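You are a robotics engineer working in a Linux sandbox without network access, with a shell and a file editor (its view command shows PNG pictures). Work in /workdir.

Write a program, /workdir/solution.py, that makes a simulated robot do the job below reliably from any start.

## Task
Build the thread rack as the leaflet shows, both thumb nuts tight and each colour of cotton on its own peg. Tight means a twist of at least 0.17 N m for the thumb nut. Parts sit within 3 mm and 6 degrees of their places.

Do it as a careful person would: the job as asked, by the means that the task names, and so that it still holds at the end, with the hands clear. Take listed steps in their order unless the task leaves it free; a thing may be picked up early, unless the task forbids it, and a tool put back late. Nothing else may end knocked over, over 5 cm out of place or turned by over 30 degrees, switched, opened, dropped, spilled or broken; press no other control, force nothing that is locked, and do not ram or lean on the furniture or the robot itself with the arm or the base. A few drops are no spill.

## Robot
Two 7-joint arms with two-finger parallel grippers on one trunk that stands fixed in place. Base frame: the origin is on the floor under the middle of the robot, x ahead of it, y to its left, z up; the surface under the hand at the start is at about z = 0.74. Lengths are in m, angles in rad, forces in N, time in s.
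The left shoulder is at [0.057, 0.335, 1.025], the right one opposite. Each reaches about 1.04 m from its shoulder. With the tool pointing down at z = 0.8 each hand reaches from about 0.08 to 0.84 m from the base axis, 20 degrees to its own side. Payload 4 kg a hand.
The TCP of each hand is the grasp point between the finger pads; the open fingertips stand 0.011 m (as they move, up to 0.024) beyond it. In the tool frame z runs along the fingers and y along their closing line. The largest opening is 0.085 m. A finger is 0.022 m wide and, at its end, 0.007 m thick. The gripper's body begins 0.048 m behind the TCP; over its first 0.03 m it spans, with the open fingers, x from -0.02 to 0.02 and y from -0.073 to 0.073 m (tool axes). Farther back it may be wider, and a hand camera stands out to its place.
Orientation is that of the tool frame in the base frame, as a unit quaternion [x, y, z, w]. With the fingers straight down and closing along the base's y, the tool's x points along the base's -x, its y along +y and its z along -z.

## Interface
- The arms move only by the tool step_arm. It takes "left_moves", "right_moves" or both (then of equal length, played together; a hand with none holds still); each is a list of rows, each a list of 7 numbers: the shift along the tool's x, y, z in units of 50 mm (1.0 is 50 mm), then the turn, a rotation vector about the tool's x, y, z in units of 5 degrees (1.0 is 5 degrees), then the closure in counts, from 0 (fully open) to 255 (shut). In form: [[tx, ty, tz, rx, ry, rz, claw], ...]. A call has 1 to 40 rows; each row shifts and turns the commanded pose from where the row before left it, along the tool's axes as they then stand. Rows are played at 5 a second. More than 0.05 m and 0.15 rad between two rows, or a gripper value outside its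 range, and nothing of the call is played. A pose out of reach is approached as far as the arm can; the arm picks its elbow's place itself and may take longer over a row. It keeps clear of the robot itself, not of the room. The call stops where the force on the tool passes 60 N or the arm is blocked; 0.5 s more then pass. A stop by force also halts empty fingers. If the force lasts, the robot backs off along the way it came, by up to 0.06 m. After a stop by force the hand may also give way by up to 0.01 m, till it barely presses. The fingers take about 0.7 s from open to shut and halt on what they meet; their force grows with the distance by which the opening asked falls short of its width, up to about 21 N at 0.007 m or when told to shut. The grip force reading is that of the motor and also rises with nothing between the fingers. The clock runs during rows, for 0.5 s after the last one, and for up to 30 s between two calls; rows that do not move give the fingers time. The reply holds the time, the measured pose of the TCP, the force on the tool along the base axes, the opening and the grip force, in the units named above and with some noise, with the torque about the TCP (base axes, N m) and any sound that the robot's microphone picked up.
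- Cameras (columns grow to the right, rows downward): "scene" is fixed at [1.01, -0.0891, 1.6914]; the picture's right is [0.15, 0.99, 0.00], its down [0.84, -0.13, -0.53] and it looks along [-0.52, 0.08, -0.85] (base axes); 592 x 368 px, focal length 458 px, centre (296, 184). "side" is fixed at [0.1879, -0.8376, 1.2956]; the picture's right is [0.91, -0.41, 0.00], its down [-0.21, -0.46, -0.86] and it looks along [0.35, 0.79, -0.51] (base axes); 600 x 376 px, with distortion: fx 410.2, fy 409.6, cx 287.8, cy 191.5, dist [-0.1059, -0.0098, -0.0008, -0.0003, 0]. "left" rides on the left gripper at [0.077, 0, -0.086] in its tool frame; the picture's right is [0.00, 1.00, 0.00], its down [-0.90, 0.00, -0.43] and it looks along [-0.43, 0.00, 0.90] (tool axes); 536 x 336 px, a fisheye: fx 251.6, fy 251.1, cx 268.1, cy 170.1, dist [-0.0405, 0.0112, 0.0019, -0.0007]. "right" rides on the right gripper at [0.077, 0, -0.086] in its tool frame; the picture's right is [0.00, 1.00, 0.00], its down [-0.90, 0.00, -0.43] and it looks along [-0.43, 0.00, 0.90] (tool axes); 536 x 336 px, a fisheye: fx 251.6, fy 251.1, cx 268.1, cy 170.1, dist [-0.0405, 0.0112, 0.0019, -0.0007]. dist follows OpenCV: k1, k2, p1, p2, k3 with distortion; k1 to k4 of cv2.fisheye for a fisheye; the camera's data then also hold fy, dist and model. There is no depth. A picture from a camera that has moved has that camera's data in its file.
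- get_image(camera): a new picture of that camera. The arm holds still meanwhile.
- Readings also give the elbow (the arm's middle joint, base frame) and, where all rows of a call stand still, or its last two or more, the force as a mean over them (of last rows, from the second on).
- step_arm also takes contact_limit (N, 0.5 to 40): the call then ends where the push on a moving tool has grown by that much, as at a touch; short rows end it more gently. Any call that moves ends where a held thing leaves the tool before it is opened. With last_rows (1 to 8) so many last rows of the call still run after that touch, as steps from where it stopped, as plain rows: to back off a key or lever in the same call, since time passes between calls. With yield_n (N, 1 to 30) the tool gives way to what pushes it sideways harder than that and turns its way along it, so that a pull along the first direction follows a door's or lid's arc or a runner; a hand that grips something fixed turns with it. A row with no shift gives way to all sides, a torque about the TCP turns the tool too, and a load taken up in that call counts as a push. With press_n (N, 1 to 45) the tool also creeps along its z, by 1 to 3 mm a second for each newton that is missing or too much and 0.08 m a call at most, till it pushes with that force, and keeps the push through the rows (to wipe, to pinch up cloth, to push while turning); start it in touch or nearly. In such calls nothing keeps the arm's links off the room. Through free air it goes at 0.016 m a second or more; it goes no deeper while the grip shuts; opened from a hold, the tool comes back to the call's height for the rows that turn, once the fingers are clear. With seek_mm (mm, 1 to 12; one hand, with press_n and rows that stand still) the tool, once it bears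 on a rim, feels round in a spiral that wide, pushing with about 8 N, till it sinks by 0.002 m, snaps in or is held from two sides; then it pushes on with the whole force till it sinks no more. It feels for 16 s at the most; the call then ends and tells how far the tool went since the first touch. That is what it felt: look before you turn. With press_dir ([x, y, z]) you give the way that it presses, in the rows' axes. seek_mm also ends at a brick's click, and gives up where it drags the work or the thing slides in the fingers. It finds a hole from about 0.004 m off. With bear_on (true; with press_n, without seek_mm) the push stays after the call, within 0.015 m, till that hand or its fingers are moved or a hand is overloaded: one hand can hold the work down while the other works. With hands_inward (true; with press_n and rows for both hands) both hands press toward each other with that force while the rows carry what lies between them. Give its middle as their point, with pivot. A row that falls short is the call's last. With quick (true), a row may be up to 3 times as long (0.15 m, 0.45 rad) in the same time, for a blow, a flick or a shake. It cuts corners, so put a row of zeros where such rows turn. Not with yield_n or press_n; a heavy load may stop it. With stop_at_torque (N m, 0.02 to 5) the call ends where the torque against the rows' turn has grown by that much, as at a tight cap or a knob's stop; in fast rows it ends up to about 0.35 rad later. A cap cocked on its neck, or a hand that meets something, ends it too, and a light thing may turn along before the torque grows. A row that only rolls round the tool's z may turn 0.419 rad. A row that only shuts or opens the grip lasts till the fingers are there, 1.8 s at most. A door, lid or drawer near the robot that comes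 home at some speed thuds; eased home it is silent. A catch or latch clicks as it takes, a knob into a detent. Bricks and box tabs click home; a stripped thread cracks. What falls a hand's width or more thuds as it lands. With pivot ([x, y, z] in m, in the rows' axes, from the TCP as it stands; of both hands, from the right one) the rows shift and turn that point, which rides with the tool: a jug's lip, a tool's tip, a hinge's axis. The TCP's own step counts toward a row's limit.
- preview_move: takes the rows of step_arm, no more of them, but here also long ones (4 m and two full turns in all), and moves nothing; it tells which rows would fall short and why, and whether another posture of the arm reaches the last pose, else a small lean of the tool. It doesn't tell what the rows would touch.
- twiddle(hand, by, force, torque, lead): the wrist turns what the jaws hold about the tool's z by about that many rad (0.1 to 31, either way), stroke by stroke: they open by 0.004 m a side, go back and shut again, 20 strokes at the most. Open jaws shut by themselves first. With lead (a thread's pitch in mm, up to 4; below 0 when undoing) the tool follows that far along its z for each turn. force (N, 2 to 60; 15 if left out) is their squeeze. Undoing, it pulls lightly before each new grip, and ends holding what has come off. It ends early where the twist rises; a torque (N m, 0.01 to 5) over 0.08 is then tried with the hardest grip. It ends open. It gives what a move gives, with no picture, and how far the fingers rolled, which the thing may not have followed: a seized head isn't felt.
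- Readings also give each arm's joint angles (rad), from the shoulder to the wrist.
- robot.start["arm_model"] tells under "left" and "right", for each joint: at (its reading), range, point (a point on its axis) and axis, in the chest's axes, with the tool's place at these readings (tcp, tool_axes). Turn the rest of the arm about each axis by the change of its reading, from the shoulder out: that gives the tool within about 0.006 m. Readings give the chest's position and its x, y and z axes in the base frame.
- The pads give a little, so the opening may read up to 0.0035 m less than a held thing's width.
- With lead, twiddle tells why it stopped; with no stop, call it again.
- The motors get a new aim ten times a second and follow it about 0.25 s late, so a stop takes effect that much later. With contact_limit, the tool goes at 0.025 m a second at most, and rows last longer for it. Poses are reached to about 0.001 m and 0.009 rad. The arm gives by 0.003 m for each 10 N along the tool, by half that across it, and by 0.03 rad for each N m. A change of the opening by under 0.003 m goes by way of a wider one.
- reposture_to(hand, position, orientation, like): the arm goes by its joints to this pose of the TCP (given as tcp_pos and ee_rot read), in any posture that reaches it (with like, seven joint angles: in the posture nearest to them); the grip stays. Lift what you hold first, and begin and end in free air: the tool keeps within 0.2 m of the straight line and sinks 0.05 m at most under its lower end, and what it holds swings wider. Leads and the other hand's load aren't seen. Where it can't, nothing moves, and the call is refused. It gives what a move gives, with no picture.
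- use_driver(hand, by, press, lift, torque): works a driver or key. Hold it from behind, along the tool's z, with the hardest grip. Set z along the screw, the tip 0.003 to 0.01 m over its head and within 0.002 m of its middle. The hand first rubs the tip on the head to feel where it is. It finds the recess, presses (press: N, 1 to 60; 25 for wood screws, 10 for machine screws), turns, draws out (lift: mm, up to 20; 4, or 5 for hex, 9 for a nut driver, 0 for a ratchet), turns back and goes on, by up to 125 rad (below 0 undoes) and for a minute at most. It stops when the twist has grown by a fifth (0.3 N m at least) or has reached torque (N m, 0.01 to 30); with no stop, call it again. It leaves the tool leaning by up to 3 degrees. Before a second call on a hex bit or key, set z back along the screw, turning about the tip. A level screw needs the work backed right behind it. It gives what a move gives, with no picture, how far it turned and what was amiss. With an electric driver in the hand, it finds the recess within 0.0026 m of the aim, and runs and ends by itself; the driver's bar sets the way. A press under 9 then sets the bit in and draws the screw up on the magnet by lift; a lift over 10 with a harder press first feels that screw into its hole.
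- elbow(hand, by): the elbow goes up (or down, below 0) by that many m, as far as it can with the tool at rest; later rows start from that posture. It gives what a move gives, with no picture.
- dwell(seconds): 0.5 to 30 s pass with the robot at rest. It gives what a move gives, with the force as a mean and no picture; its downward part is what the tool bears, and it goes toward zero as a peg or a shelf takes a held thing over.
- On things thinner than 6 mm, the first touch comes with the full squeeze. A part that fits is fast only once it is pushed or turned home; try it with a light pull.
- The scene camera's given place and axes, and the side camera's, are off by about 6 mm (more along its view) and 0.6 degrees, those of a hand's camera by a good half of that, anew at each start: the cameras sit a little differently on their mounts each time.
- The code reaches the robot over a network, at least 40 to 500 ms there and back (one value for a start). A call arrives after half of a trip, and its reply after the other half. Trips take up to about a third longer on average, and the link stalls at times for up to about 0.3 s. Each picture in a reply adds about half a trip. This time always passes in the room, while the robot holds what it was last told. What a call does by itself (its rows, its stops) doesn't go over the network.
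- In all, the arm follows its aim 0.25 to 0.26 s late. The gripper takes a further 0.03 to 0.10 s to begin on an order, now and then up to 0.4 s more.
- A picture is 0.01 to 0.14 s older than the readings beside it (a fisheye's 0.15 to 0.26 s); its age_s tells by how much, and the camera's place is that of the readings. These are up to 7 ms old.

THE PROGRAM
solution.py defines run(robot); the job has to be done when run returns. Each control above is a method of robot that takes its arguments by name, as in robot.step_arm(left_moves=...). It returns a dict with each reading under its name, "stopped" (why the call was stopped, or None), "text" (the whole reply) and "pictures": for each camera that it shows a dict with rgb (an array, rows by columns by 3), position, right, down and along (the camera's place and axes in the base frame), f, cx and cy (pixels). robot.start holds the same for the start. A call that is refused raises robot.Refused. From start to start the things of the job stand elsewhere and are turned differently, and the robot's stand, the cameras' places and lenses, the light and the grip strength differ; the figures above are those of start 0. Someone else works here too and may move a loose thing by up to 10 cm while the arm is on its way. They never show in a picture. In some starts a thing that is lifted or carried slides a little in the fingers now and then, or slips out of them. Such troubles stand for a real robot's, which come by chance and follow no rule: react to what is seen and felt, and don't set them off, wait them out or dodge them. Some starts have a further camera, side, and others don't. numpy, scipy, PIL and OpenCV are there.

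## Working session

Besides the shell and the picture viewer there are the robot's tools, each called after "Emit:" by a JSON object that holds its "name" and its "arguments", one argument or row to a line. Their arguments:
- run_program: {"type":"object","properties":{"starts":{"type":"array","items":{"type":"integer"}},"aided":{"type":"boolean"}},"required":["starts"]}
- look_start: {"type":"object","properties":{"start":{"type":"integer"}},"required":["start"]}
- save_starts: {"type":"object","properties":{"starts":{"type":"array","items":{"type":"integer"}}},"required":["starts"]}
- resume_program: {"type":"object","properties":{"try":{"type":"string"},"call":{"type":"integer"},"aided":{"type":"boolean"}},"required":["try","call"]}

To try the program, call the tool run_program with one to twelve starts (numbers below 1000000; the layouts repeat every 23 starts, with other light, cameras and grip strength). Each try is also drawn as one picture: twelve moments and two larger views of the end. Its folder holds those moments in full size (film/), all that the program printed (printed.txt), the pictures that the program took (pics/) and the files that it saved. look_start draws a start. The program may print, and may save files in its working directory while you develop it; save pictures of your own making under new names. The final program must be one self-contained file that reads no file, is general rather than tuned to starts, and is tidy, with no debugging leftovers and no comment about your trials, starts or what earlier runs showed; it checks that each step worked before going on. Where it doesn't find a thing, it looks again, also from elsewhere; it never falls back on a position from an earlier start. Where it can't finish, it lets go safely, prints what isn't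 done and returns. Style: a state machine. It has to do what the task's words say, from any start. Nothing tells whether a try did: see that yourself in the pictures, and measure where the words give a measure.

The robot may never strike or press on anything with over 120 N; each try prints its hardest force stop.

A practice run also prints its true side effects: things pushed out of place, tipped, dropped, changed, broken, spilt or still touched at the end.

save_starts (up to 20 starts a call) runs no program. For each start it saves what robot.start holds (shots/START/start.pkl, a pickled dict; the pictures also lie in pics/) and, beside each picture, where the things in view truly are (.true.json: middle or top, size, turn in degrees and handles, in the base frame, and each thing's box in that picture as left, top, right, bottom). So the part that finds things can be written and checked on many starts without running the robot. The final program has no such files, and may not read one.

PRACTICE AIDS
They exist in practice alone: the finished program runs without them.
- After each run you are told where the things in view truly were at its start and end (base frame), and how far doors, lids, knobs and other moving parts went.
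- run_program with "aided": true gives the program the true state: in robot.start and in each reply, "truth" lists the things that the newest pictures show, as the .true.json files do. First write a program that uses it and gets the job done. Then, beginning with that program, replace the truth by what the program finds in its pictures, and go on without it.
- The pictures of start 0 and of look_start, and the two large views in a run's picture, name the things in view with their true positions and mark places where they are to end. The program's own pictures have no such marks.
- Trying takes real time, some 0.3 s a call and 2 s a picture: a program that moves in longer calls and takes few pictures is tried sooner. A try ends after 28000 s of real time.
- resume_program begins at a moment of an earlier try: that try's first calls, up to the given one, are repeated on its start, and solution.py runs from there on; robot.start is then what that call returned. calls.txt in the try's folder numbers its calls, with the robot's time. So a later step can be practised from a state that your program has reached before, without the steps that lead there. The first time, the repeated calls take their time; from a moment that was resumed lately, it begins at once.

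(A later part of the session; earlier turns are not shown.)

```bash
cd /workdir && cat src/60_grasps* src/65_steps*
```

```text
# ---------------------------------------------------------------- choosing grasps

HOVER = 0.04


@dataclass
class Grips:
    """Ways to hold a shape: the tool's poses in its axes, the jaws (shut on it, and open round it) and their costs."""
    poses: np.ndarray
    jaws: np.ndarray
    costs: np.ndarray

    def __getitem__(self, chosen):
        return Grips(self.poses[chosen], self.jaws[chosen], self.costs[chosen])


def pinches(shape, closing, width, faces, anchors, pitches, depths, asides=(0,), weight=0.1, extra=0, marks=()):
    """Holds across a pair of faces: the anchor lies so deep in the pads and so far aside of their middle.

    A hold costs more for a short bite, for a long lever, and for each of the marks that the camera does not show.
    """
    tip, sideways = fingertip(width * MM), np.cross(closing, -Z)
    face = np.vstack([apply(solid.pose, list(itertools.product(*[Shape.spread(half, 1.5 * MM) for half in solid.half])))
                      for solid in faces])
    hand = hand_balls(int(width + 12))
    for anchor, pitch, depth, aside in itertools.product(anchors, pitches, depths, asides):
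        pose = frame_zx(np.array(anchor) * MM, -Z, sideways) @ turn(np.radians(pitch) * Y) \
            @ frame((aside * MM, 0, depth * MM - tip))
        local = (apply(inverse(pose), face + error * MM * sideways) for error in (-2, 2))
        patches = [points[(np.abs(points[:, 0]) < 10.5 * MM) & (np.abs(points[:, 2] - tip + 0.016) < 0.015)]
                   for points in local]
        bite = min(np.minimum(tip - patch[:, 2], 11 * MM - np.abs(patch[:, 0])).max(initial=0) for patch in patches)
        if bite < 3 * MM or shape.body.distance(np.c_[apply(pose, hand[:, :3]), hand[:, 3]]).min() < 3 * MM:
            continue
        if shape.body.distance(as_balls(apply(pose, MOUNT[None, :3, 3]))).min() < 0.04:
            continue
        spread = max(min(np.sqrt(patch.var(axis=0).sum()) for patch in patches), 0.1 * MM)
        lever = np.linalg.norm((apply(pose, patches[0].mean(axis=0)) - shape.core.mean(axis=0))[:2])
        if lever * weight < 25 * spread:
            cost = 6 * MM / spread + lever * (weight / 11 / spread + 8) + 3 * np.exp((3 * MM - bite) / (2 * MM))
            sights = [unit(apply(inverse(pose @ MOUNT), mark)) for mark in marks]
            cost += sum(1.5 * (sight[1] < -0.52) for sight in sights)
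            yield pose, np.array([width, max(width + 9, 24)]) * MM, cost + extra
            if width > 20 and shape is not SIDE:
                yield pose, np.array([width, width + 4.5]) * MM, cost + extra + 0.4


@functools.lru_cache(maxsize=None)
def grips_of(shape):
    def pitches(most):
        return range(-most, most + 1, 15)

    def plank(length, width, top, marks=()):
        return pinches(shape, Y, width, [box((-length, length), (0, 0), (0, top))],
                       [(x, 0, top / 2) for x in (0, -22, 22, -44, 44, -70, 70)], pitches(60), range(-10, 7, 2),
                       weight=0.6, marks=marks)

    if shape is REEL:
        holds = pinches(REEL, Y, 26, [box((0, 0), (0, 0), (0, 40))], [(0, 0, 28)], pitches(120), (1, 5, 9, 14), (-5, 0, 5))
    elif shape is NUT:
        holds = pinches(NUT, Y, 26, [box((0, 0), (0, 0), NUT_HEAD)], [(0, 0, 12)], pitches(180)[1:], (0, 2, 4, 6, 9),
                        (-8.5, -7, -3.5, 0, 3.5, 7, 8.5))
    elif shape is RAIL:
        holds = list(plank(110, 34, RAIL_TOP))
        for closing, x in itertools.product((X, Y), PEGS[1:3]):
            holds += pinches(RAIL, closing, 5.6, [box((x, x), (0, 0), (RAIL_TOP, PEG_TOP - 3))], [(x, 0, 25)],
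                             pitches(75), (4, 9), weight=0.6, extra=4)
    elif shape is BAR:
        holds = plank(114, 22, BAR_TOP, [np.array([x, 0, BAR_TOP]) * MM for x in (-SLOT_X, SLOT_X)])
    else:
        plates = [Solid(solid.pose, solid.half * [0, 1, 1]) for solid in SIDE.solids if not solid.round]
        anchors = [(0, -78, 24), (0, -55, 24), (0, -26, 46), (0, 0, 46), (0, 10, 52), (0, 26, 72), (0, 78, 60), (0, 78, 140)]
        post = [box((-5, 5), (78, 78), (104, 160))]
        holds = [hold for way in (-1, 1) for hold in (
            *pinches(SIDE, way * X, 10, plates, anchors, pitches(90), (2, 7, 14), weight=1.3),
            *pinches(SIDE, way * Y, 24, post, [(0, 78, 135)], pitches(135), (-6, -3, 0, 3, 10), weight=2.0))]
        for way, skew in itertools.product((-1, 1), np.radians([-40, -23, 23, 40])):
            holds += pinches(SIDE, way * heading(np.pi / 2 + skew), round(24 * np.cos(skew) + 10 * abs(np.sin(skew))), post,
                             [(0, 78, 135)], (-85, -75, -60, 60, 75, 85), (8, 14), weight=2.0, extra=2 + 3 * abs(skew))
    return Grips(*(np.array(column) for column in zip(*holds)))


def backed_off(poses, by=HOVER):
    """The poses drawn back as nearly upward as the plane of the pads allows."""
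    closing, poses = poses[..., :3, 1], poses.copy()
    poses[..., :3, 3] += by * unit(Z - closing[..., 2:] * closing)
    return poses


def awkwardness(hand, poses):
    """What it costs to work at the poses: the arm's strain, and the tool's lean."""
    flat = poses.reshape(-1, 4, 4)
    upward = flat[:, 2, :3]
    lean = 0.8 * (1 + upward[:, 2]) + 0.6 * np.maximum(-upward[:, 0], 0) + np.abs(upward[:, 1])
    cost = np.maximum(hand.strain(flat), hand.strain(backed_off(flat))) + lean
    return np.where(np.abs(upward[:, 1]) < 0.7, cost, np.inf).reshape(poses.shape[:-2])


def crowding(gaps):
    return np.where(gaps > MM, 3 * np.exp(-np.abs(gaps) / (2.5 * MM)) + 0.5 * np.exp(-np.abs(gaps) / 0.015), np.inf)


class Options:
    """The poses with which a hand could hold a thing at one place; their costs are made exact only as needed."""

    def __init__(self, hand, thing, pose, grips):
        self.hand, self.grips, self.obstacles = hand, grips, hand.obstacles(thing)
        self.poses = pose @ thing.shape.symmetries @ grips.poses[:, None]
        self.awkward = awkwardness(hand, self.poses)
        for failed in (pose for owner, pose in hand.rig.shunned if owner is hand):
            unlike = self.poses - failed
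            self.awkward += 4 * np.exp(-np.sum((unlike[..., :2, 3] / 0.03) ** 2, axis=-1)
                                       - np.sum((unlike[..., :3, :3] / 0.6) ** 2, axis=(-1, -2)))
        self.cost, self.exact = self.awkward.copy(), np.isinf(self.awkward)
        self.weigh(*np.nonzero(~self.exact), whole=False)

    def weigh(self, rows, columns, whole):
        spreads = self.grips.jaws[rows, 1]
        for spread in np.unique(spreads):
            chosen = rows[spreads == spread], columns[spreads == spread]
            poses, body = self.poses[chosen], self.hand.body(spread)
            if whole:
                gaps = np.min([*self.hand.clearance(poses, body, self.obstacles),
                               *self.hand.clearance(backed_off(poses, HOVER / 2), body, self.obstacles)], axis=0)
                for lift in LIFTS[:7:2]:
                    above = self.hand.raised(backed_off(poses), lift)
                    gaps = np.minimum(gaps, self.hand.clearance(above, body, self.obstacles)[0])
            else:
                tips = body[(body[:, 2] > body[:, 2].max() - 1e-6)]
                gaps = np.minimum(*self.hand.clearance(poses, tips, self.obstacles))
            self.cost[chosen] = self.awkward[chosen] + crowding(gaps)
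            self.exact[chosen] = whole | np.isinf(self.cost[chosen])

    def refine(self, rows):
        columns = np.argsort(self.cost[rows], axis=1)[:, :4]
        rows = np.broadcast_to(rows[:, None], columns.shape)
        vague = ~self.exact[rows, columns]
        self.weigh(rows[vague], columns[vague], whole=True)

    def best(self, row):
        return self.poses[row, self.cost[row].argmin()]


def agree(*options, count=1):
    """The cheapest grips that suit all the options: their indices and their costs."""
    while True:
        total = options[0].grips.costs + sum(option.cost.min(axis=1) for option in options)
        order = np.argsort(total)[:count + 15]
        order = order[np.isfinite(total[order])]
        best = order[:count]
        if all(option.exact[best, option.cost[best].argmin(axis=1)].all() for option in options):
            return best, total[best]
        for option in options:
            option.refine(order)


@dataclass
class Move:
    """One carry of a thing: to its place in the rack, or to a stop on the way where it is taken anew."""
    cost: float
    hand: Hand
    thing: Thing
    grasp: np.ndarray
    jaws: np.ndarray
    stop: np.ndarray = None


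def carry(hand, thing, start, goal, grips):
    """The best way to carry the thing from one pose to another in one hold, or None."""
    taking, leaving = Options(hand, thing, start, grips), Options(hand, thing, goal, grips)
    for row, cost in zip(*agree(taking, leaving)):
        return Move(cost + 0.5 * hand.is_parked, hand, thing, taking.best(row), grips.jaws[row])
    return None


def cheapest(moves):
    return min((move for move in moves if move), key=lambda move: move.cost, default=None)


def resting_places(rig, thing):
    """Poses in which the thing could be set down, well supported and clear of the others."""
    shape, others = thing.shape, [other for other in rig.things if other is not thing]
    solids = Solids([solid for other in others for solid in other.solids])
    poses = []
    for rest in lying(shape, UPRIGHT + ON_EDGE * (shape is NUT), LEVELS):
        rest = shifted(rest, -apply(rest, shape.middle) * [1, 1, 0])
        level = apply(rest, shape.corners)[:, 2].min()
        outline = apply(rest, shape.edges[:, :3]) * [1, 1, 0]
        outline = outline[spread_out(outline, 24, 5 * MM)]
        outline = np.vstack([outline + 8 * MM * unit(outline), 0 * Z])
        turns = shape.turns if rest[2, 2] > 0.9 else 1
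        places = np.array([level_frame(point * [1, 1, 0], yaw) for point in raster(rig.area, 0.04)
                           for yaw in np.arange(0, 2 * np.pi / turns - 0.01, np.pi / 6)])
        ground = (outline @ places[:, :3, :3].transpose(0, 2, 1) + places[:, None, :3, 3]).reshape(-1, 3)
        borne = rig.on_table(ground) if level < TABLE + MM else solids.distance(as_balls(ground + (level - MM) * Z)) < 0
        clear = solids.distance(np.c_[ground + (level + 6 * MM) * Z, np.full(len(ground), 5 * MM)]) > 0
        poses += list(places[(borne & clear).reshape(len(places), -1).all(axis=1)] @ rest)
    return np.array(poses).reshape(-1, 4, 4)


def ease(hand, shape, places, grips):
    """For each place the least cost of holding the shape there in one of the grips, whatever is in the way."""
    if not len(grips.costs):
        return np.full(len(places), np.inf)
    symmetries = shape.symmetries[::3 if shape.turns > 2 else 1]
    return np.array([(awkwardness(hand, place @ symmetries @ grips.poses[:, None]).min(axis=1) + grips.costs).min()
                     for place in places])


def workable(hand, thing, pose):
    """A choice of the grips that work at this pose."""
    grips = grips_of(thing.shape)
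    rows, _ = agree(Options(hand, thing, pose, grips), count=150)
    return grips[rows]


def by_way_of_a_stop(rig, thing, goal):
    """The best first move where the thing has to be set down and taken anew, or None."""
    places = resting_places(rig, thing)
    places = places[np.argsort(np.linalg.norm(places[:, :3, 3] - rig.all(BASE)[0].centre, axis=1))][:1200]
    places = places[::1 + len(places) // 300]
    taking, leaving = ({hand: workable(hand, thing, pose) for hand in rig.hands} for pose in (thing.pose, goal))
    promise = sum(np.minimum(np.min([ease(hand, thing.shape, places, grips[::1 + len(grips.costs) // 40])
                                     for hand, grips in choice.items()], axis=0), most)
                  for choice, most in ((taking, np.inf), (leaving, 30)))
    moves = []
    for tried, index in enumerate(np.argsort(promise)[:60]):
        if np.isinf(promise[index]) or (tried >= 10 and any(move.cost < 30 for move in moves)):
            break
        first, second = (cheapest(carry(hand, thing, start, end, grips) for hand, grips in choice.items() if len(grips.costs))
                         for choice, start, end in ((taking, thing.pose, places[index]), (leaving, places[index], goal)))
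        if first:
            first.stop = places[index]
            first.cost += second.cost if second else 30 + 10 * tilt_of(first.stop)
            moves.append(first)
    return cheapest(moves)


def plan(rig, things, goal):
    """The best first move that brings one of the things toward the goal, or None."""
    direct = cheapest(carry(hand, thing, thing.pose, goal, grips_of(thing.shape)) for thing in things for hand in rig.hands)
    if direct and direct.cost < 11:
        return direct
    return cheapest([direct, *(by_way_of_a_stop(rig, thing, goal) for thing in things)])


# ---------------------------------------------------------------- the leaflet's steps

@dataclass
class Joint:
    """How a kind of part meets the rack, in millimetres of the rack's axes.

    Its ends go in one after the other; each is aimed by its inset toward the part's middle,
    and goes in where it misses its opening by less than its window.
    """
    ends: np.ndarray
    depth: float
    windows: tuple = ((1.1, 1.1), (1.1, 1.1))
    insets: tuple = (0, 0)


ONE_END, TWO_ENDS = np.zeros((1, 3)), np.array([-SLOT_X * X, SLOT_X * X])
JOINTS = {SIDE: Joint(np.array([-90 * Y, 90 * Y]), SLOT_TOP - SLOT_FLOOR, ((0.55, 4), (4, 0.8)), (3, 0.5)),
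          RAIL: Joint(TWO_ENDS, DOWEL), REEL: Joint(ONE_END, PEG_TOP - RAIL_TOP),
          BAR: Joint(TWO_ENDS, STUD_TOP - POST_TOP), NUT: Joint(ONE_END, STUD_TOP - POST_TOP - BAR_TOP)}


@dataclass(eq=False)
class Step:
    """One part of the rack: it goes to a point (millimetres) of the part below, or midway between two."""
    name: str
    shape: Shape
    below: tuple = ()
    point: tuple = (0, 0, 0)
    colour: str = ""
    part: Thing = None
    done: bool = False
    failures: int = 0
    inspect_first: bool = False

    @property
    def goal(self):
        poses = [step.part.pose @ frame(np.array(self.point) * MM) for step in self.below]
        if len(poses) == 1:
            return poses[0]
        left, right = (pose[:3, 3] for pose in poses)
        return frame_zx((left + right) / 2, Z, right - left)

    def matched(self, pose):
        """The same placing of the part, with its axes as near to the goal's as its symmetry allows."""
        poses = pose @ self.shape.symmetries
        return poses[np.argmax(np.einsum("nij,ij->n", poses[:, :3, :3], self.goal[:3, :3]))]

    def misses(self, pose):
        """By how much each end of the part at this pose misses its place, in the goal's axes."""
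        ends = JOINTS[self.shape].ends * MM
        return apply(inverse(self.goal) @ self.matched(pose), ends) - ends

    def is_met_by(self, pose):
        """Whether the part at this pose is in its place; a nut counts from where it is caught on its stud."""
        misses, distance = self.misses(pose), 2.5 * MM
        if self.shape is NUT:
            misses[:, 2] -= np.clip(misses[:, 2], 0, 6 * MM)
            distance += 1.5 * MM
        return np.linalg.norm(misses, axis=1).max() < distance and tilt_of(self.matched(pose)) < 0.1


def leaflet_steps():
    base = Step("base", BASE)
    sides = [Step(f"{name} side", SIDE, (base,), (x, 0, SLOT_FLOOR)) for name, x in (("left", -SLOT_X), ("right", SLOT_X))]
    rails = [Step(f"{name} rail", RAIL, tuple(sides), (0, y, top)) for name, (y, top) in zip(("bottom", "middle", "top"), STEPS)]
    rows = (("white", "grey", "brown", "black"), ("green", "teal", "blue", "purple"), ("red", "orange", "yellow", "pink"))
    reels = [Step(f"{colour} reel", REEL, (rail,), (x, 0, RAIL_TOP), colour)
             for rail, colours in zip(rails[::-1], rows) for colour, x in zip(colours, PEGS)]
    bar = Step("tie bar", BAR, tuple(sides), (0, STUD_Y, POST_TOP))
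    nuts = [Step(f"{side.name.split()[0]} thumb nut", NUT, (side,), (0, STUD_Y, POST_TOP + BAR_TOP)) for side in sides]
    rails[0].inspect_first = bar.inspect_first = True
    return [base, *sides, *rails, *reels, bar, *nuts]
```

```bash
cd /workdir && cat src/70_handling*
```

```text
# ---------------------------------------------------------------- handling

TOUCH = 2.5


class Lost(Trouble):
    """A thing is not where it was thought to be."""

    def __init__(self, thing, why="is not where it was"):
        super().__init__(f"the {thing} {why}")
        self.thing = thing


STILL = leeway((1, 1, 1e-3), (1e-5, 1e-5, 0.015))


def confirm(thing, views, others):
    """Whether a loose thing is still about where it was; if so, its pose is brought up to date."""
    others = [other for other in others if other is not thing]
    still = fit(Thing(thing.shape, thing.pose), views, others, STILL, (3, 2))
    moved = fit(Thing(thing.shape, thing.pose), views, others, LEVEL)
    seen = moved if moved.score > still.score + 0.06 else still
    note("confirm", thing, still.score, moved.score, seen.seen, deviation(thing.pose, seen.pose, shape=thing.shape))  # DBG
    thing.seen = seen.seen
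    if seen.score >= 0.28:
        thing.pose = seen.pose
    return seen.score >= 0.28


def clear_of(hand, grasp, thing):
    """The lowest pose over the grasp at which the open hand is well clear of the thing."""
    poses = np.concatenate([hand.raised(backed_off(grasp)[None], lift) for lift in LIFTS[:8]])
    gaps, _ = hand.clearance(poses, hand.own_body(), Solids(thing.solids))
    return poses[np.argmax(np.where(np.isfinite(hand.strain(poses)), np.minimum(gaps, 0.012), -1))]


def approach(hand, grasp, jaws, thing):
    """Takes the open hand to just over the thing."""
    hand.other.park()
    if hand.is_twisted:
        hand.start_afresh()
    hand.rig.attempt, hand.claw = [(hand, grasp)], claw_for(jaws[1])
    hand.go(clear_of(hand, grasp, thing))


def reach_down(hand, grasp):
    """Lowers the open fingers round a thing; False if they meet something."""
    if not hand.is_at(backed_off(grasp), 8 * MM, 0.1):
        hand.go(backed_off(grasp))
    stopped = hand.follow([backed_off(grasp, 0.85 * HOVER), grasp], 5 * MM, contact_limit=4)
    note("down", stopped, deviation(grasp, hand.pose, grasp), hand.force)  # DBG
    if not stopped and not hand.is_at(grasp, 1.5 * MM, 0.015):
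        hand.aim = hand.pose
        hand.follow([grasp], MM, contact_limit=4)
        note("  homed", deviation(grasp, hand.pose, grasp), hand.force)  # DBG
    return hand.is_at(grasp, 3 * MM)


def let_go(hand, jaws):
    """Opens the fingers and draws them back."""
    hand.set_opening(jaws[1])
    hand.load = None
    hand.follow([backed_off(hand.aim)], 8 * MM)


def is_gripping(hand, jaws):
    return -4 * MM < hand.opening - jaws[0] < 2 * MM


def take(move):
    """Takes up the thing; False if it has shifted so that the grasp must be chosen anew."""
    hand, thing, rig = move.hand, move.thing, move.hand.rig
    grip = inverse(thing.pose) @ move.grasp
    approach(hand, move.grasp, move.jaws, thing)
    if not confirm(thing, [hand.look()], rig.things):
        raise Lost(thing)
    grasp = thing.pose @ grip
    if gap(grasp, move.grasp)[0] > 4 * MM or gap(grasp, move.grasp)[1] > 0.15:
        return False
    reached = reach_down(hand, grasp)
    if reached:
        hand.shut()
    note("shut", hand.opening / MM, hand.force)  # DBG
    if not reached or not is_gripping(hand, move.jaws):
        let_go(hand, move.jaws)
        raise Lost(thing, "could not be grasped")
    stray = inverse(hand.pose) @ grasp
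    hold = frame(stray[:3, 3] * [1, 0, 1]) @ turn(rotation_vector(stray) * Y) @ inverse(grip)
    hand.load = Load(thing, move.jaws, hold, hand.pose[2, :3])
    rig.things.remove(thing)
    stopped = hand.follow([shifted(hand.aim, HOVER * Z)], 6 * MM)
    if stopped not in (None, SHORT) or not is_gripping(hand, move.jaws):
        raise Trouble(f"the {thing} did not come up")
    hand.look()
    return True


def attitude_for(hand, goal):
    """Which of the load's like attitudes at the goal suits the hand best, as it is held."""
    load = hand.load
    options = Options(hand, load.thing, goal, load.grips)
    if not len(agree(options)[0]):
        return None
    return inverse(goal) @ options.best(0) @ load.hold


def lower(hand, target, marks):
    """Lowers the load through marks (height over the target, length of a row) till it touches; returns its height."""
    heights, steps = np.array(marks).T
    stopped = hand.follow([shifted(target, height * Z) for height in heights], steps, contact_limit=TOUCH)
    note("lower", stopped and stopped[:30], deviation(target, hand.pose), hand.force, hand.reading("torque") * 100)  # DBG
    if not is_gripping(hand, hand.load.jaws):
        raise Trouble(f"the {hand.load.thing} has left the fingers")
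    return hand.pose[2, 3] - target[2, 3]


def release(hand):
    """Leaves the load where it is, and returns a view of it from above."""
    thing, jaws, grasp = hand.load.thing, hand.load.jaws, hand.pose
    thing.pose = grasp @ hand.load.hold
    hand.rig.things.append(thing)
    let_go(hand, jaws)
    clear = clear_of(hand, grasp, thing)
    if not hand.is_at(clear, 8 * MM, 0.1):
        hand.go(clear)
    return hand.look()


def nearest_rest(hand):
    """The nearest resting place at which the hand can leave its load, or else the place that it came from."""
    load = hand.load
    places = resting_places(hand.rig, load.thing)
    cost = ease(hand, load.thing.shape, places, load.grips) + 5 * np.linalg.norm(places[:, :3, 3] - hand.pose[:3, 3], axis=1)
    return next((place for place in places[np.argsort(cost)[:40]] if attitude_for(hand, place) is not None), load.origin)


def set_down(hand, place):
    """Sets the load down at a resting place."""
    thing, attitude = hand.load.thing, attitude_for(hand, place)
    pose = place if attitude is None else place @ attitude
    hand.rig.attempt = [(hand, pose @ inverse(hand.load.hold))]
    hand.go(hand.raised((pose @ inverse(hand.load.hold))[None], 0.04)[0])
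    hand.look()
    lower(hand, pose @ inverse(hand.load.hold), [(0.03, 4 * MM), (4 * MM, 4 * MM), (-8 * MM, MM)])
    view = release(hand)
    thing.pose = pose
    if not confirm(thing, [view], hand.rig.things):
        raise Lost(thing)


# ---------------------------------------------------------------- the rack

# How far a part may sit from where it was last seen: millimetres and radians in its own axes.
PLAY = {SIDE: ((0.5, 0.5, 0.1), (0.001, 0.01, 0.004)), RAIL: ((1, 0.7, 0.3), (0.01, 0.003, 0.006)),
        BAR: ((1.5, 0.7, 0.3), (0.01, 0.003, 0.006)), REEL: ((1, 1, 0.5), (0.02, 0.02, 0.01)),
        NUT: ((1, 1, 2), (0.02, 0.02, 0.01))}
SEATING = ((2, 2, 4), (0.04, 0.04, 0.02))


class Rack:
    """The steps of the leaflet, and the parts that stand so far."""

    def __init__(self, rig):
        self.rig, self.steps, self.views = rig, leaflet_steps(), []

    def resting_on(self, step):
        return [other.part for other in self.steps if other.part and step in other.below and len(other.below) == 1]

    def refit(self, step, freedom, reaches=(3, 2)):
        part, before = step.part, step.part.pose
        fit(part, self.views, self.rig.things, leeway(*freedom, part.pose, part.centre), reaches, self.resting_on(step))
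        note("  refit", step.name, part.score, part.seen, deviation(before, part.pose, before), "off", step.misses(part.pose).ravel() / MM)  # DBG

    def locate(self, views, step):
        """Finds the rack as a whole in the views, and then the parts that this step rests on."""
        self.views = views
        base, *riders = parts = [other.part for other in self.steps if other.part]
        before = [part.pose for part in parts]
        fit(base, views, self.rig.things, leeway((3, 3, 1e-3), (1e-5, 1e-5, 0.02)), riders=riders)
        note("locate", base.score, base.seen, deviation(before[0], base.pose, shape=BASE))  # DBG
        if base.score < 0.28:
            for part, pose in zip(parts, before):
                part.pose = pose
            raise Lost(base)
        for below in step.below:
            if below.part is not base:
                self.refit(below, PLAY[below.shape])

    def sits(self, step, least):
        """Whether the newest views show the step's part in its place, with at least this score."""
        part = step.part
        astray = fit(Thing(part.shape, part.pose), self.views, [other for other in self.rig.things if other is not part],
                     leeway(*SEATING, part.pose, part.centre))
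        self.refit(step, PLAY[step.shape])
        note("  astray", astray.score, step.misses(astray.pose).ravel() / MM)  # DBG
        if astray.score > part.score + 0.05 and not step.is_met_by(astray.pose):
            return False
        return part.score >= least and step.is_met_by(part.pose)

    def accept(self, step, thing, views, least):
        """Counts the thing as part of the rack if the views show it in its place; a nut may still stand high."""
        self.locate(views, step)
        before, step.part = thing.pose, thing
        thing.pose = step.goal @ frame((step.shape is NUT) * np.clip(step.misses(before)[0, 2], 0, 6 * MM) * Z)
        thing.placed = self.sits(step, least)
        if not thing.placed:
            step.part, thing.pose = None, before
        return thing.placed

    def review(self, views):
        """Brings every part's pose up to date; returns the steps whose parts are plainly out of place."""
        self.locate(views, self.steps[0])
        return [step for step in self.steps[1:] if step.part and not self.sits(step, 0.28) and step.part.seen > 80]


class Fitting:
    """Feels a load into its place, end by end, with light pecks where the opening is likeliest to be."""

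    OVER, STROKE, CAUGHT, PECKS = 3 * MM, 9 * MM, 2.5 * MM, 12
    GRID = np.stack(np.meshgrid(*[np.arange(-4, 4.1, 0.25)] * 2, indexing="ij"), axis=-1)

    def __init__(self, rack, hand, step):
        self.rack, self.hand, self.step, self.joint = rack, hand, step, JOINTS[step.shape]
        self.attitude, self.depth = attitude_for(hand, step.goal), self.joint.depth * MM
        if self.attitude is None:
            raise Trouble(f"the {step.name} cannot go into its place as it is held")
        hand.rig.attempt = [(hand, step.goal @ self.attitude @ inverse(hand.load.hold))]
        near_camera = (self.attitude @ inverse(hand.load.hold) @ frame(0.01 * X))[:3, 3]
        self.order = np.argsort(np.linalg.norm(self.joint.ends * MM - near_camera, axis=1))
        self.ends = self.joint.ends[self.order] * MM
        self.along = unit(self.ends[-1] - self.ends[0])
        spread = np.sum(self.GRID ** 2, axis=-1)
        self.beliefs = [np.exp(-spread / 1.3) + 0.05 * np.exp(-spread / 6) for _ in self.ends]

    def tool_pose(self, offsets):
        """The tool's pose at which the ends stand so far from their places."""
        ends = self.ends + offsets
        tilted = frame(ends[0]) @ turn(np.cross(self.along, unit(ends[-1] - ends[0]))) @ frame(-self.ends[0])
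        return self.step.goal @ tilted @ self.attitude @ inverse(self.hand.load.hold)

    def at_heights(self, offsets, heights):
        return self.tool_pose(np.c_[offsets[:, :2], np.broadcast_to(heights, len(offsets))])

    def look(self):
        """Where the ends stand, by a new picture."""
        hand = self.hand
        if not is_gripping(hand, hand.load.jaws):
            raise Trouble(f"the {hand.load.thing} has left the fingers")
        self.rack.locate([*self.rack.views[-1:], hand.look()], self.step)
        return self.step.misses(hand.load.thing.pose)[self.order]

    def hover(self):
        """Brings the load to just over its place, the first end lowest."""
        hand, level, self.rack.views = self.hand, 0 * self.ends, []
        heights = self.depth + self.STROKE * np.arange(len(self.ends))
        hand.go(hand.raised(self.at_heights(level, heights)[None], 0.03)[0])
        self.look()
        hand.follow([self.at_heights(level, heights + 8 * MM)], 5 * MM, contact_limit=TOUCH)
        return self.look()

    def peck(self, end, offsets):
        """Tries to get this end in, while the ends before it stay in; returns where they all stand then."""
        hand, window, belief = self.hand, np.array(self.joint.windows[end]), self.beliefs[end]
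        inset = self.joint.insets[end] * MM * self.along * (1 if end == 0 else -1)
        chance = ndimage.gaussian_filter(belief, 0.6 * window / 0.25, mode="constant")
        aims = offsets.copy()
        aims[end:] = inset + np.r_[self.GRID.reshape(-1, 2)[chance.argmax()], 0] * MM
        aims += ((aims[end] - aims) @ self.along)[:, None] * self.along
        over = self.depth + self.OVER + self.STROKE * np.maximum(np.arange(len(aims)) - end, -1)
        hand.follow([self.at_heights(offsets, over), self.at_heights(aims, over)], 2 * MM, contact_limit=10)
        stopped = hand.follow([self.at_heights(aims, over - self.STROKE * (np.arange(len(aims)) >= end))], 0.8 * MM,
                              contact_limit=5 if len(aims) == 1 else 3)
        offsets = self.look()
        note("PECK", self.step.name, end, aims[end, :2] / MM, "->", offsets.ravel() / MM, "stop" if stopped else "free", hand.force)  # DBG
        if self.outside(offsets)[end]:
            belief *= 1 - 0.9 * np.exp(-np.sum(((self.GRID - (offsets[end] - inset)[:2] / MM) / window) ** 2, axis=-1) ** 2)
        return offsets

    def outside(self, offsets):
        """Which ends are not in: one that is barely below its rim counts only if it is near its place."""
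        sunk, astray = self.depth - offsets[:, 2], np.abs(offsets[:, :2]) / MM > np.array(self.joint.windows[:len(offsets)]) + 1.2
        return (sunk < self.CAUGHT) | (sunk < 1.7 * self.CAUGHT) & astray.any(axis=1)

    def push(self, offsets):
        """Pushes the load straight down to its seat; returns where its ends stand then."""
        self.hand.follow([self.at_heights(offsets, height) for height in (min(offsets[:, 2].min(), 3 * MM), -1.5 * MM)],
                         np.array([3 * MM, MM]), contact_limit=8)
        offsets = self.look()
        note("HOME", self.step.name, offsets.ravel() / MM, self.hand.force)  # DBG
        return offsets

    def feel_thread(self, offsets):
        """Lowers a nut till it rests on the start of its thread."""
        stopped = self.hand.follow([self.at_heights(offsets, MM)], 0.8 * MM, contact_limit=4)
        height = self.step.misses(self.hand.pose @ self.hand.load.hold)[0, 2]
        note("THREAD", bool(stopped), height / MM, self.hand.force)  # DBG
        if not stopped or height < 3 * MM:
            raise Trouble(f"the {self.step.name} is not on its stud")

    def run(self):
        offsets = self.hover()
        for _ in range(self.PECKS * len(self.ends)):
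            if self.outside(offsets).any():
                offsets = self.peck(np.argmax(self.outside(offsets)), offsets)
            elif self.step.shape is NUT:
                return self.feel_thread(offsets)
            elif offsets[:, 2].max() > 2 * MM:
                offsets = self.push(offsets)
            else:
                return None
        raise Trouble(f"the {self.step.name} did not go into its place")


# ---------------------------------------------------------------- screwing

NUT_JAWS, THREAD = np.array([26, 35]) * MM, 1 * MM
SNUG, TIGHT, FREE_TURNS = 0.15, 0.27, 6


@dataclass
class Stroke:
    """A clockwise turn of a hand round the stud: its grip on the nut, and the angles that it passes."""
    cost: float
    hand: Hand
    nut: Thing
    grip: np.ndarray
    angles: np.ndarray

    def poses(self, angles):
        """The tool's poses at these angles, going down with the thread."""
        return [level_frame(self.nut.pose[:3, 3] + THREAD * (angle - self.angles[0]) / (2 * np.pi) * Z, angle) @ self.grip
                for angle in angles]

    def reached(self):
        """The angle at which the hand stands."""
        middle = self.angles.mean()
        return middle + wrapped(yaw_of(self.hand.pose @ inverse(self.grip)) - middle)

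    @property
    def brisk(self):
        """How fast the hand may turn: fastest where only its wrist rolls."""
        return dict(turning=0.38, quick=True) if tilt_of(self.grip) > 3.1 else {}

    def turn_nut(self, opening, torque, angles, **pace):
        """Grips the nut and turns it; returns the angle turned, and whether the torque ended the stroke."""
        hand = self.hand
        hand.claw = claw_for(opening)
        stopped = hand.follow(self.poses(angles[1:]), rest=0, wait=1, stop_at_torque=torque, **pace)
        note("turned", torque, stopped and stopped[:90], hand.opening / MM, hand.force, hand.reading("torque") * 100, np.degrees(self.angles[0] - self.reached()), hand.rig.reply.get("sound"))  # DBG
        if not is_gripping(hand, NUT_JAWS) or stopped and "torque" not in stopped:
            raise Trouble(f"the {self.nut} could not be turned: {stopped}")
        return self.angles[0] - self.reached(), bool(stopped)

    def swing_back(self):
        hand = self.hand
        hand.claw = claw_for(NUT_JAWS[1])
        angles = np.linspace(self.reached(), self.angles[0], len(self.angles))
        if hand.follow(self.poses(angles), wait=1, **self.brisk):
            raise Trouble(f"the {hand.name} hand could not swing back")


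def strokes_of(hand, step):
    """For each slant of the tool, the longest strokes that the hand can make round the step's stud."""
    grips = grips_of(NUT)
    grips = grips[grips.jaws[:, 1] > NUT_JAWS[1] - MM]
    slants = np.round(np.degrees(np.arctan2(grips.poses[:, 0, 2], -grips.poses[:, 2, 2])))
    grips = grips[np.concatenate([np.flatnonzero(slants == slant)[np.argsort(grips.costs[slants == slant])[:3]]
                                  for slant in np.unique(slants[np.abs(slants) < 80])])]
    options = Options(hand, step.part, frame(step.goal[:3, 3]), grips)
    options.weigh(*np.nonzero(~options.exact), whole=True)
    for grip, hold, poses, costs in zip(grips.poses, grips.costs, options.poses, options.cost):
        rolls = hand.posture(poses)[2]
        for first in np.flatnonzero(np.isfinite(costs)):
            turns = (first - np.arange(NUT.turns)) % NUT.turns
            smooth = np.isfinite(costs[turns[1:]]) & (np.abs(np.diff(rolls[turns])) < 0.6)
            for count in range(2, 2 + int(np.cumprod(smooth).sum())):
                angles = (first - np.arange(count)) * 2 * np.pi / NUT.turns
                yield Stroke(hold + costs[turns[:count]].max() + 10 / np.ptp(angles), hand, step.part, grip, angles)
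```

```bash
cd /workdir && cat src/80_job*
```

```text
# ---------------------------------------------------------------- the job

KIT = {SIDE: 2, RAIL: 3, BAR: 1, REEL: 12, NUT: 2}
LOOKOUTS = ((0.6, 0.36), (0.1, 0.56), (-0.3, 0.62), (-0.7, 0.45), (0.0, 0.36))
PATIENCE = 8


class Job:
    """The state machine: each state is a method that returns the next state, or None at the end."""

    def __init__(self, robot):
        self.rig = Rig(robot)
        self.rack = Rack(self.rig)
        self.step, self.move, self.stroke = self.rack.steps[0], None, None
        self.views, self.sought, self.amiss = [], None, []

    def run(self, state=None):
        state = state or self.unfold
        while state:
            self.snapshot(state)  # DBG
            try:
                state = state()
            except Trouble as trouble:
                state = self.recovery(trouble)

    # getting to know the table

    def unfold(self):
        """Brings both arms up and out to the sides, elbows up."""
        for hand in self.rig.hands:
            hand.follow(hand.raised(hand.aim[None], 1.15 - hand.aim[2, 3]))
        for hand in self.rig.hands:
            hand.reposture(hand.berth)
        return self.look_round

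    def look_round(self):
        """Finds the large things from high up."""
        rig, again = self.rig, self.step.failures
        rig.floor = TABLE + 0.25
        for hand in rig.hands:
            for bearing, distance in LOOKOUTS:
                hand.go(hand.stance((bearing + 0.15 * np.sin(2 * again)) * np.sign(hand.shoulder[1]), distance, 1.16, 0.5))
                self.views.append(hand.look())
            hand.park()
        rig.things = find_layout(self.views)
        if not rig.all(BASE) or len(rig.all(BOARD)) < 2 and again < 2:
            raise Trouble("the base and the kit's boards were not all found")
        self.step.part = rig.all(BASE)[0]
        self.step.part.placed, self.sought = True, self.step.part
        rig.floor = TABLE + (0.04 if len(rig.all(SIDE)) == 2 else 0.15)
        return self.survey

    def tour(self, points, distance=0.27):
        """Views of the points, each by the hand that it suits; views of the same point differ."""
        views = []
        owners = [min(self.rig.hands, key=lambda hand: hand.handicap(point) + 0.3 * (not hand.other.is_parked)) for point in points]
        for hand in sorted(self.rig.hands, key=lambda hand: hand.is_parked):
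            views += self.visit(hand, [point for point, owner in zip(points, owners) if owner is hand], distance)
        return views

    def visit(self, hand, points, distance):
        """Views of the points by one hand; a point that it cannot get at is left out."""
        views, earlier = [], []
        for point in points:
            hand.other.park()
            pose = hand.outlook(point, distance, [pose for seen, pose in earlier if np.allclose(seen, point)])
            if pose is not None:
                earlier.append((point, pose))
                try:
                    hand.go(pose)
                except Blocked as blocked:
                    note("visit", blocked)  # DBG
                    continue
                views.append(hand.look())
        return views

    def survey(self):
        """Calibrates the cameras on the base and the boards, and finds all the parts."""
        rig = self.rig
        corners = np.vstack([apply(thing.pose, thing.shape.corners) for thing in rig.all(BASE, BOARD)])
        points, views = raster(area_round(corners, 0), 0.15), []
        owners = [min(rig.hands, key=lambda hand: hand.handicap(point)) for point in points]
        for hand in rig.hands[::-1]:
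            views += self.visit(hand, [self.step.part.centre] * 6 + [point for point, owner in zip(points, owners) if owner is hand], 0.27)
        adjust(rig.all(BASE, BOARD, SIDE), self.views + views, rig.things)
        balance(views, rig.things)
        mark_slots(rig.things)
        rig.things += find_pins(views, rig.things)
        rig.area = area_round(corners, 0.11)
        self.take_stock(views, rig.area)
        rig.ground = Delaunay([thing.centre[:2] for thing in rig.things])
        rig.floor, self.views, self.step.done = TABLE, [], True
        return self.choose

    def missing(self):
        held = [hand.load.thing.shape for hand in self.rig.hands if hand.load]
        counts = {shape: count - len(self.rig.all(shape)) - held.count(shape) for shape, count in KIT.items()}
        return {shape: count for shape, count in counts.items() if count}

    def take_stock(self, views, area, guesses=(), doubtful=True):
        """Strikes off the loose parts that the views no longer show, and finds the missing ones in the area."""
        rig, sweep = self.rig, Sweep(views, area)
        for thing in rig.all(*KIT):
            near = [view for view in views_on(thing.centre, views, 4) if np.linalg.norm(view.pose[:3, 3] - thing.centre) < 0.35]
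            if not thing.placed and len(near) > 1 and not confirm(thing, near, rig.things) and thing.seen > 60:
                rig.things.remove(thing)
        for shape, count in self.missing().items():
            found = find(shape, count, sweep, rig.things, [guess for guess in guesses if guess.shape is shape], doubtful)
            rig.things += found
            note("found", shape.name, count, [(round(t.score, 2), (t.centre / MM).astype(int).tolist(), int(np.degrees(tilt_of(t.pose)))) for t in found])  # DBG
        named = {reel.colour for reel in rig.all(REEL)}
        name_colours([reel for reel in rig.all(REEL) if not reel.colour], [name for name in COTTONS if name not in named],
                     views, rig.things)

    def lookout(self, points):
        """Views of the points, taken from high enough to clear a side whose place is not known."""
        self.rig.floor = TABLE + 0.17 * (SIDE in self.missing() or self.sought.shape is SIDE)
        try:
            return self.tour(points)
        finally:
            self.rig.floor = TABLE

    def search_near(self):
        """Looks for a thing round the place where it was last seen."""
        rig, sought = self.rig, self.sought
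        centre = np.r_[sought.centre[:2], TABLE + 0.02]
        around = [centre + 0.07 * heading(self.step.failures + 2 * np.pi * index / 5) for index in range(5)]
        self.views = self.lookout([sought.centre] * 2 + around)
        rig.things = [thing for thing in rig.things if thing is not sought]
        self.take_stock(self.views, Solid(frame(centre), np.array([0.2, 0.2, 0.1])), round_about(sought), doubtful=False)
        return self.search_all if self.missing() else self.choose

    def search_all(self):
        """Looks for what is missing all over the table, from other places each time."""
        area = self.rig.area
        points = raster(Solid(area.pose, area.half - 0.06), 0.17) + 0.04 * heading(2.4 * self.step.failures)
        self.take_stock(self.views + self.lookout(points), Solid(area.pose, area.half + 0.1), round_about(self.sought))
        self.views = []
        return self.choose

    def search_base(self):
        """Finds the rack again after it has been moved."""
        rig, base = self.rig, self.rack.steps[0].part
        riders = [thing for thing in rig.things if thing.placed and thing is not base]
        others = [thing for thing in rig.things if not thing.placed]
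        rig.floor = TABLE + 0.16
        views = self.tour([base.centre] * 4, 0.4)
        rig.floor = TABLE
        sweep = Sweep(views, Solid(frame(base.centre), np.array([0.3, 0.3, 0.1])), 3 * MM)
        trials = [Thing(BASE, base.pose), *sweep.propose(BASE, RESTS[BASE][0], 5)]
        found = best_of([fit(trial, views, others, LEVEL) for trial in trials], 1, [], 0.3)
        if not found:
            raise Lost(base)
        change = found[0].pose @ inverse(base.pose)
        for part in (base, *riders):
            part.pose = change @ part.pose
        return self.place if self.move and self.move.hand.load else self.choose

    # building

    def choose(self):
        """Takes the first step of the leaflet that is not done."""
        if self.step.done:
            self.rig.shunned = []
        self.step = next((step for step in self.rack.steps if not step.done), self.rack.steps[-1])
        if self.step.inspect_first or self.step.done:
            return self.inspect
        return self.start_screwing if self.step.part else self.plan

    def inspect(self):
        """Looks the rack over from several sides, and takes up again a step whose part is out of place."""
        steps = self.rack.steps
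        points = [apply(side.goal, np.array([0, y, z]) * MM) for side in steps[1:3]
                  for y, z in ((STUD_Y, POST_TOP), (STUD_Y, POST_TOP), STEPS[1])]
        self.amiss = self.rack.review(self.tour(points, 0.24))
        for step in self.amiss[::-1]:
            if step.shape is not NUT and not any(other.part and step in other.below for other in steps):
                thing, self.step = step.part, step
                step.done, step.part, thing.placed = False, None, False
                raise Lost(thing, "is out of place")
        for step in steps[-2:]:
            if step.done and step.misses(step.part.pose)[0, 2] > 3 * MM:
                step.done, self.step = False, step
                raise Trouble(f"the {step.name} stands too high")
        self.step.inspect_first = False
        return self.finish if self.step.done else self.choose

    def plan(self):
        step = self.step
        things = [thing for thing in self.rig.all(step.shape) if not thing.placed and thing.colour == step.colour]
        if not things:
            raise Missing(f"no {step.name} is in sight")
        self.move = plan(self.rig, things, step.goal)
        if self.move is None:
            raise Missing(f"no way was found to carry the {step.name}")
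        note("plan", step.name, self.move.hand.name, self.move.cost, "pitch", np.degrees(np.pi - tilt_of(self.move.grasp)), "grip", (inverse(self.move.thing.pose) @ self.move.grasp)[:3, 3] / MM, "from", self.move.thing.centre / MM, "stop", None if self.move.stop is None else self.move.stop[:3, 3] / MM)  # DBG
        return self.pick

    def pick(self):
        if not take(self.move):
            return self.plan
        return self.place if self.move.stop is None else self.stop_over

    def stop_over(self):
        """Sets the part down so that it can be taken in a better hold."""
        set_down(self.move.hand, self.move.stop)
        self.step.failures += 0.5
        return self.plan

    def place(self):
        Fitting(self.rack, self.move.hand, self.step).run()
        return self.check

    def check(self):
        """Lets go of the part and sees that it sits in its place."""
        rack, step, thing = self.rack, self.step, self.move.thing
        if not (rack.accept(step, thing, [release(self.move.hand)], 0.45)
                or rack.accept(step, thing, self.tour([thing.centre] * 3), 0.33)):
            raise Lost(thing, "does not sit in its place")
        step.done = step.shape is not NUT
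        return self.choose

    def start_screwing(self):
        """Chooses how to turn the nut, and takes the open fingers down round it."""
        step = self.step
        stroke = cheapest(stroke for hand in self.rig.hands for stroke in strokes_of(hand, step))
        if stroke is None:
            raise Trouble(f"no hand can turn the {step.name}")
        hand, first = stroke.hand, stroke.angles[:1]
        note("stroke", hand.name, stroke.cost, np.degrees(stroke.angles[[0, -1]]), "pitch", np.degrees(np.pi - tilt_of(stroke.grip)), stroke.grip[:3, 3] / MM)  # DBG
        approach(hand, stroke.poses(first)[0], NUT_JAWS, step.part)
        self.rack.locate([hand.look()], step)
        self.stroke = stroke
        if not reach_down(hand, stroke.poses(first)[0]):
            raise Trouble(f"the fingers did not get round the {step.name}")
        return self.run_down

    def run_down(self):
        """Runs the nut down the free part of its thread with a light grip."""
        stroke, turned, resisted_before = self.stroke, 0.0, False
        while turned < 2 * np.pi * FREE_TURNS:
            angle, resisted = stroke.turn_nut(NUT_JAWS[0] - 4 * MM, SNUG, stroke.angles, **stroke.brisk)
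            stroke.swing_back()
            if resisted and resisted_before:
                break
            turned, resisted_before = turned + max(angle, 0.5), resisted
        return self.tighten

    def tighten(self):
        """Turns the nut slowly with a firm grip; it is tight once it resists a fresh grip from the start."""
        stroke, turned, resisted_before = self.stroke, 0.0, False
        while turned < 8 * np.pi:
            angle, resisted = stroke.turn_nut(0, TIGHT - 0.02 * min(self.step.failures, 3), stroke.angles[:10], turning=0.07)
            if resisted and resisted_before and angle < 0.7:
                for _ in range(2):  # DBG
                    stroke.hand.follow(stroke.poses([stroke.reached() - 0.1]), turning=0.04, rest=0)  # DBG
                    readings = [stroke.hand.reading("torque")[2]] + [stroke.hand.rig.call("dwell", seconds=0.5)[stroke.hand.name + "_torque"][2] for _ in range(3)]  # DBG
                    note("PROOF", np.array(readings) * 100, np.degrees(stroke.angles[0] - stroke.reached()), stroke.hand.reading("grip_force"))  # DBG
                self.step.done = True
                return self.leave_nut
            stroke.swing_back()
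            turned, resisted_before = turned + max(angle, 1), resisted
        raise Trouble(f"the {self.step.name} turns without getting tight")

    def leave_nut(self):
        stroke, self.stroke = self.stroke, None
        let_go(stroke.hand, NUT_JAWS)
        return self.choose

    # troubles, and the end

    def recovery(self, trouble):
        """The state that deals with a trouble."""
        print(f"{self.step.name}: {trouble}")
        note("TROUBLE", trouble)  # DBG
        rig, hand = self.rig, self.move and self.move.hand
        rig.shunned, rig.attempt = rig.shunned + rig.attempt, []
        self.step.failures += 1
        if self.step.failures > PATIENCE:
            return self.finish
        if not self.rack.steps[0].done:
            return self.look_round
        if self.stroke:
            return self.leave_nut
        if hand and hand.load and not is_gripping(hand, hand.load.jaws):
            self.sought, hand.load = hand.load.below(hand.pose), None
            return self.search_near
        if isinstance(trouble, Lost) and trouble.thing.shape is BASE:
            return self.search_base
        if hand and hand.load:
            return self.unload
        if isinstance(trouble, Lost):
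            self.sought = trouble.thing
            return self.search_near
        return self.search_all if isinstance(trouble, Missing) else self.choose

    def unload(self):
        """Sets down the part that could not be placed, so that it can be taken anew."""
        set_down(self.move.hand, nearest_rest(self.move.hand))
        return self.choose

    def finish(self):
        """Lets go, takes the hands clear and tells how the job stands."""
        for hand in sorted(self.rig.hands, key=lambda hand: hand.is_parked):
            try:
                if self.stroke:
                    self.leave_nut()
                if hand.load and is_gripping(hand, hand.load.jaws):
                    self.unload()
            except Trouble as trouble:
                print(trouble)
            try:
                hand.park()
            except Trouble as trouble:
                print(trouble)
        left = [step.name for step in self.rack.steps if not step.done or step in self.amiss]
        print("Not done, or not in place: " + ", ".join(left) if left else "The rack is built and both thumb nuts are tight.")
        return None


def run(robot):
    Job(robot).run()
```

```bash
cd /workdir && cat dev/fe.py dev/pl.py dev/b10.py dev/ed.py | head -230; ls runs | tail -50; ls dev/cache
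```

```text
# finder evaluation on logged surveys: fe.py RUN...
from q16 import *
from logs import *
import pickle,os
sol.note=lambda *a:None
def survey_of(run):
    p='/workdir/dev/cache/sv_%s.pkl'%run
    s=[x for x in states(run) if x[1]=='choose'][0]; c0=[x for x in states(run) if x[1]=='survey'][-1][0]; job=sol.restore(s[3],None)
    if not os.path.exists(p):
        L=[]
        with open(glob.glob(f'/workdir/runs/{run}/log.pkl')[0],'rb') as f:
            for _ in range(s[0]+1): L.append(pickle.load(f))
        pickle.dump(L,open(p,'wb'))
    L=pickle.load(open(p,'rb')); V=[view_at(L,job,c) for c in range(c0,s[0]+1) if L[c][0]=='get_image']
    T={}
    for x in L:
        for t in x[2].get('truth') or []:
            if 'reel' in t['name'] or 'bar' in t['name']: T[t['name']]=t
    return job,V,T
def report(run,things,T):
    out=[]
    for n,t in T.items():
        c=np.array(t['centre']); m=min((x for x in things if x.shape in(REEL,BAR)),key=lambda x:np.linalg.norm(x.centre-c)); d=np.linalg.norm(m.centre-c)
        if d>.003: out.append('MISS %s %s t%s d%.0f'%(n.split()[0],c,t.get('tilt'),d/MM))
        elif m.shape is REEL and m.colour!=n.split()[0]: out.append('COL %s as %s'%(n.split()[0],m.colour))
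    for x in things:
        if x.shape in (REEL,BAR) and T and min(np.linalg.norm(x.centre-t['centre']) for t in T.values())>.003: out.append('FALSE %s %s %.2f'%(x,x.centre.round(3),x.score))
    print(run,len(T),'nuts',[(round(x.score,2),int(np.degrees(tilt_of(x.pose)))) for x in things if x.shape is NUT],'rails',[round(x.score,2) for x in things if x.shape is RAIL],'minreel %.2f'%min(x.score for x in things if x.shape is REEL),out,flush=True)
if __name__=='__main__':
  for run in sys.argv[1:]:
    if run.startswith('--'): continue
    job,V,T=survey_of(run); t0=time.time()
    if '--redo' in sys.argv:
        job.rig.things=[t for t in job.rig.things if t.shape not in (REEL,NUT,RAIL,BAR)]; mark_slots(job.rig.things); job.take_stock(V,job.rig.area); print('%.0fs'%(time.time()-t0),end=' ')
    report(run,job.rig.things,T)
# offline planning through all steps: pl.py 4 5 (cached layouts) or 017_start3 (survey snapshot of a run)
from q16 import *
from logs import *
sol.note=lambda *a:None
def rig_of(s):
    if s.isdigit(): return setup(int(s))
    n=int(s.split('start')[1])%23; rig=fake_rig(n); job=sol.restore([x for x in states(s) if x[1]=='choose'][0][3],None)
    for h in rig.hands: h.reposture(h.berth)
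    rig.things,rig.area,rig.ground=job.rig.things,job.rig.area,job.rig.ground
    for t in rig.things: t.placed=False
    return rig
def plan_all(s,only=None,quiet=5):
    rig=rig_of(s); S=leaflet_steps(); S[0].part=rig.all(BASE)[0]; out=[]; T0=time.time()
    for st in S[1:]:
        things=[t for t in rig.all(st.shape) if not t.placed and t.colour==st.colour]
        for k in range(4 if not only or any(o in st.name for o in only) else 0):
            t0=time.time(); m=plan(rig,things,st.goal)
            if m is None: out.append(st.name+' NONE'); break
            if m.cost>quiet or m.stop is not None or k: out.append('%s %s %.1f p%.0f j%.0f%s%s'%(st.name.replace(' reel',''),m.hand.name[0],m.cost,np.degrees(np.pi-tilt_of(m.grasp)),m.jaws[1]/MM,' (%.0fs)'%(time.time()-t0) if time.time()-t0>2 else '','' if m.stop is None else ' via%s t%.0f'%(m.stop[:3,3].round(2),np.degrees(tilt_of(m.stop)))))
            if m.stop is None: m.thing.pose=st.goal; m.thing.placed=True; st.part=m.thing; break
            m.thing.pose=m.stop
        if st.part is None:
            st.part=things[0] if things else Thing(st.shape,st.goal); st.part.pose=st.goal; st.part.placed=True
        if st.shape is NUT:
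            k=cheapest(x for h in rig.hands for x in strokes_of(h,st)); out.append('stroke '+('NONE' if k is None else '%s %.0fdeg p%.0f c%.0f'%(k.hand.name[0],np.degrees(np.ptp(k.angles)),np.degrees(np.pi-tilt_of(k.grip)),k.cost)))
    print(s,'%.0fs'%(time.time()-T0),' | '.join(out),flush=True)
if __name__=='__main__':
    only=[a[2:] for a in sys.argv[1:] if a.startswith('--')]
    for s in sys.argv[1:]:
        if not s.startswith('--'): plan_all(s,only)
from pl import *
def upto(s,name):
    rig=rig_of(s); S=leaflet_steps(); S[0].part=rig.all(BASE)[0]
    for st in S[1:]:
        things=[t for t in rig.all(st.shape) if not t.placed and t.colour==st.colour]
        if st.name==name: return rig,st,things
        if st.shape in (RAIL,SIDE,NUT):
            m=cheapest(carry(h,t,t.pose,st.goal,grips_of(t.shape)) for t in things for h in rig.hands); t=m.thing if m else things[0]
        else: t=things[0]
        t.pose=st.goal; t.placed=True; st.part=t
def why(s,name):
    rig,st,things=upto(s,name)
    for t in things:
        print(s,desc(t),'goal',st.goal[:3,3].round(3))
        print('   near',[(str(o),round(Solids(o.solids).distance(as_balls(apply(t.pose,t.shape.edges[:,:3]))).min()/MM)) for o in rig.things if o is not t and Solids(o.solids).distance(as_balls(apply(t.pose,t.shape.edges[:,:3]))).min()<.03])
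        for h in rig.hands:
            for p in (t.pose,st.goal):
                o=Options(h,t,p,grips_of(t.shape)); r,c=agree(o,count=150); print('   ',h.name,'reach',np.isfinite(o.awkward).any(1).sum(),'free',len(r),c[:1].round(1),sorted(set(np.round(np.degrees(np.pi-np.arccos(o.grips.poses[r,2,2]))).astype(int).tolist())))
if __name__=='__main__':
  for a in sys.argv[1:]: why(*a.split(':'))
def sub(f,a,b,n=1):
    f='/workdir/src/'+[x for x in __import__('os').listdir('/workdir/src') if x.startswith(f)][0]
    s=open(f).read(); assert s.count(a)>=1,(f,a); open(f,'w').write(s.replace(a,b) if n==0 else s.replace(a,b,n))
def between(f,a,b,new):
    """replaces from the start of a up to (not including) b"""
    f='/workdir/src/'+[x for x in __import__('os').listdir('/workdir/src') if x.startswith(f)][0]
    s=open(f).read(); i=s.index(a); j=len(s) if b is None else s.index(b,i+1); open(f,'w').write(s[:i]+new+s[j:])
003_start1
004_start0
005_start0
006_start0
007_start0
007_start1
007_start3
008_start0
009_start0
010_start0
011_start0
012_start16
012_start3
012_start9
013_start1
013_start19
013_start22
013_start4
013_start5
013_start7
013_start8
014_start0
014_start1
014_start3
014_start7
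015_start7
016_start7
017_start0
017_start1
017_start3
017_start7
018_start10
018_start11
018_start13
018_start14
018_start15
018_start16
018_start2
018_start20
018_start22
018_start4
018_start5
018_start9
1.pkl
19.pkl
19_all.pkl
1_all.pkl
22.pkl
22_all.pkl
4.pkl
4_all.pkl
5.pkl
5_all.pkl
7.pkl
7_all.pkl
8.pkl
8_all.pkl
sv_017_start0.pkl
sv_017_start1.pkl
sv_017_start3.pkl
sv_017_start7.pkl
sv_018_start10.pkl
sv_018_start11.pkl
sv_018_start13.pkl
sv_018_start14.pkl
sv_018_start15.pkl
sv_018_start16.pkl
sv_018_start2.pkl
sv_018_start20.pkl
sv_018_start22.pkl
sv_018_start4.pkl
sv_018_start5.pkl
sv_018_start9.pkl
```

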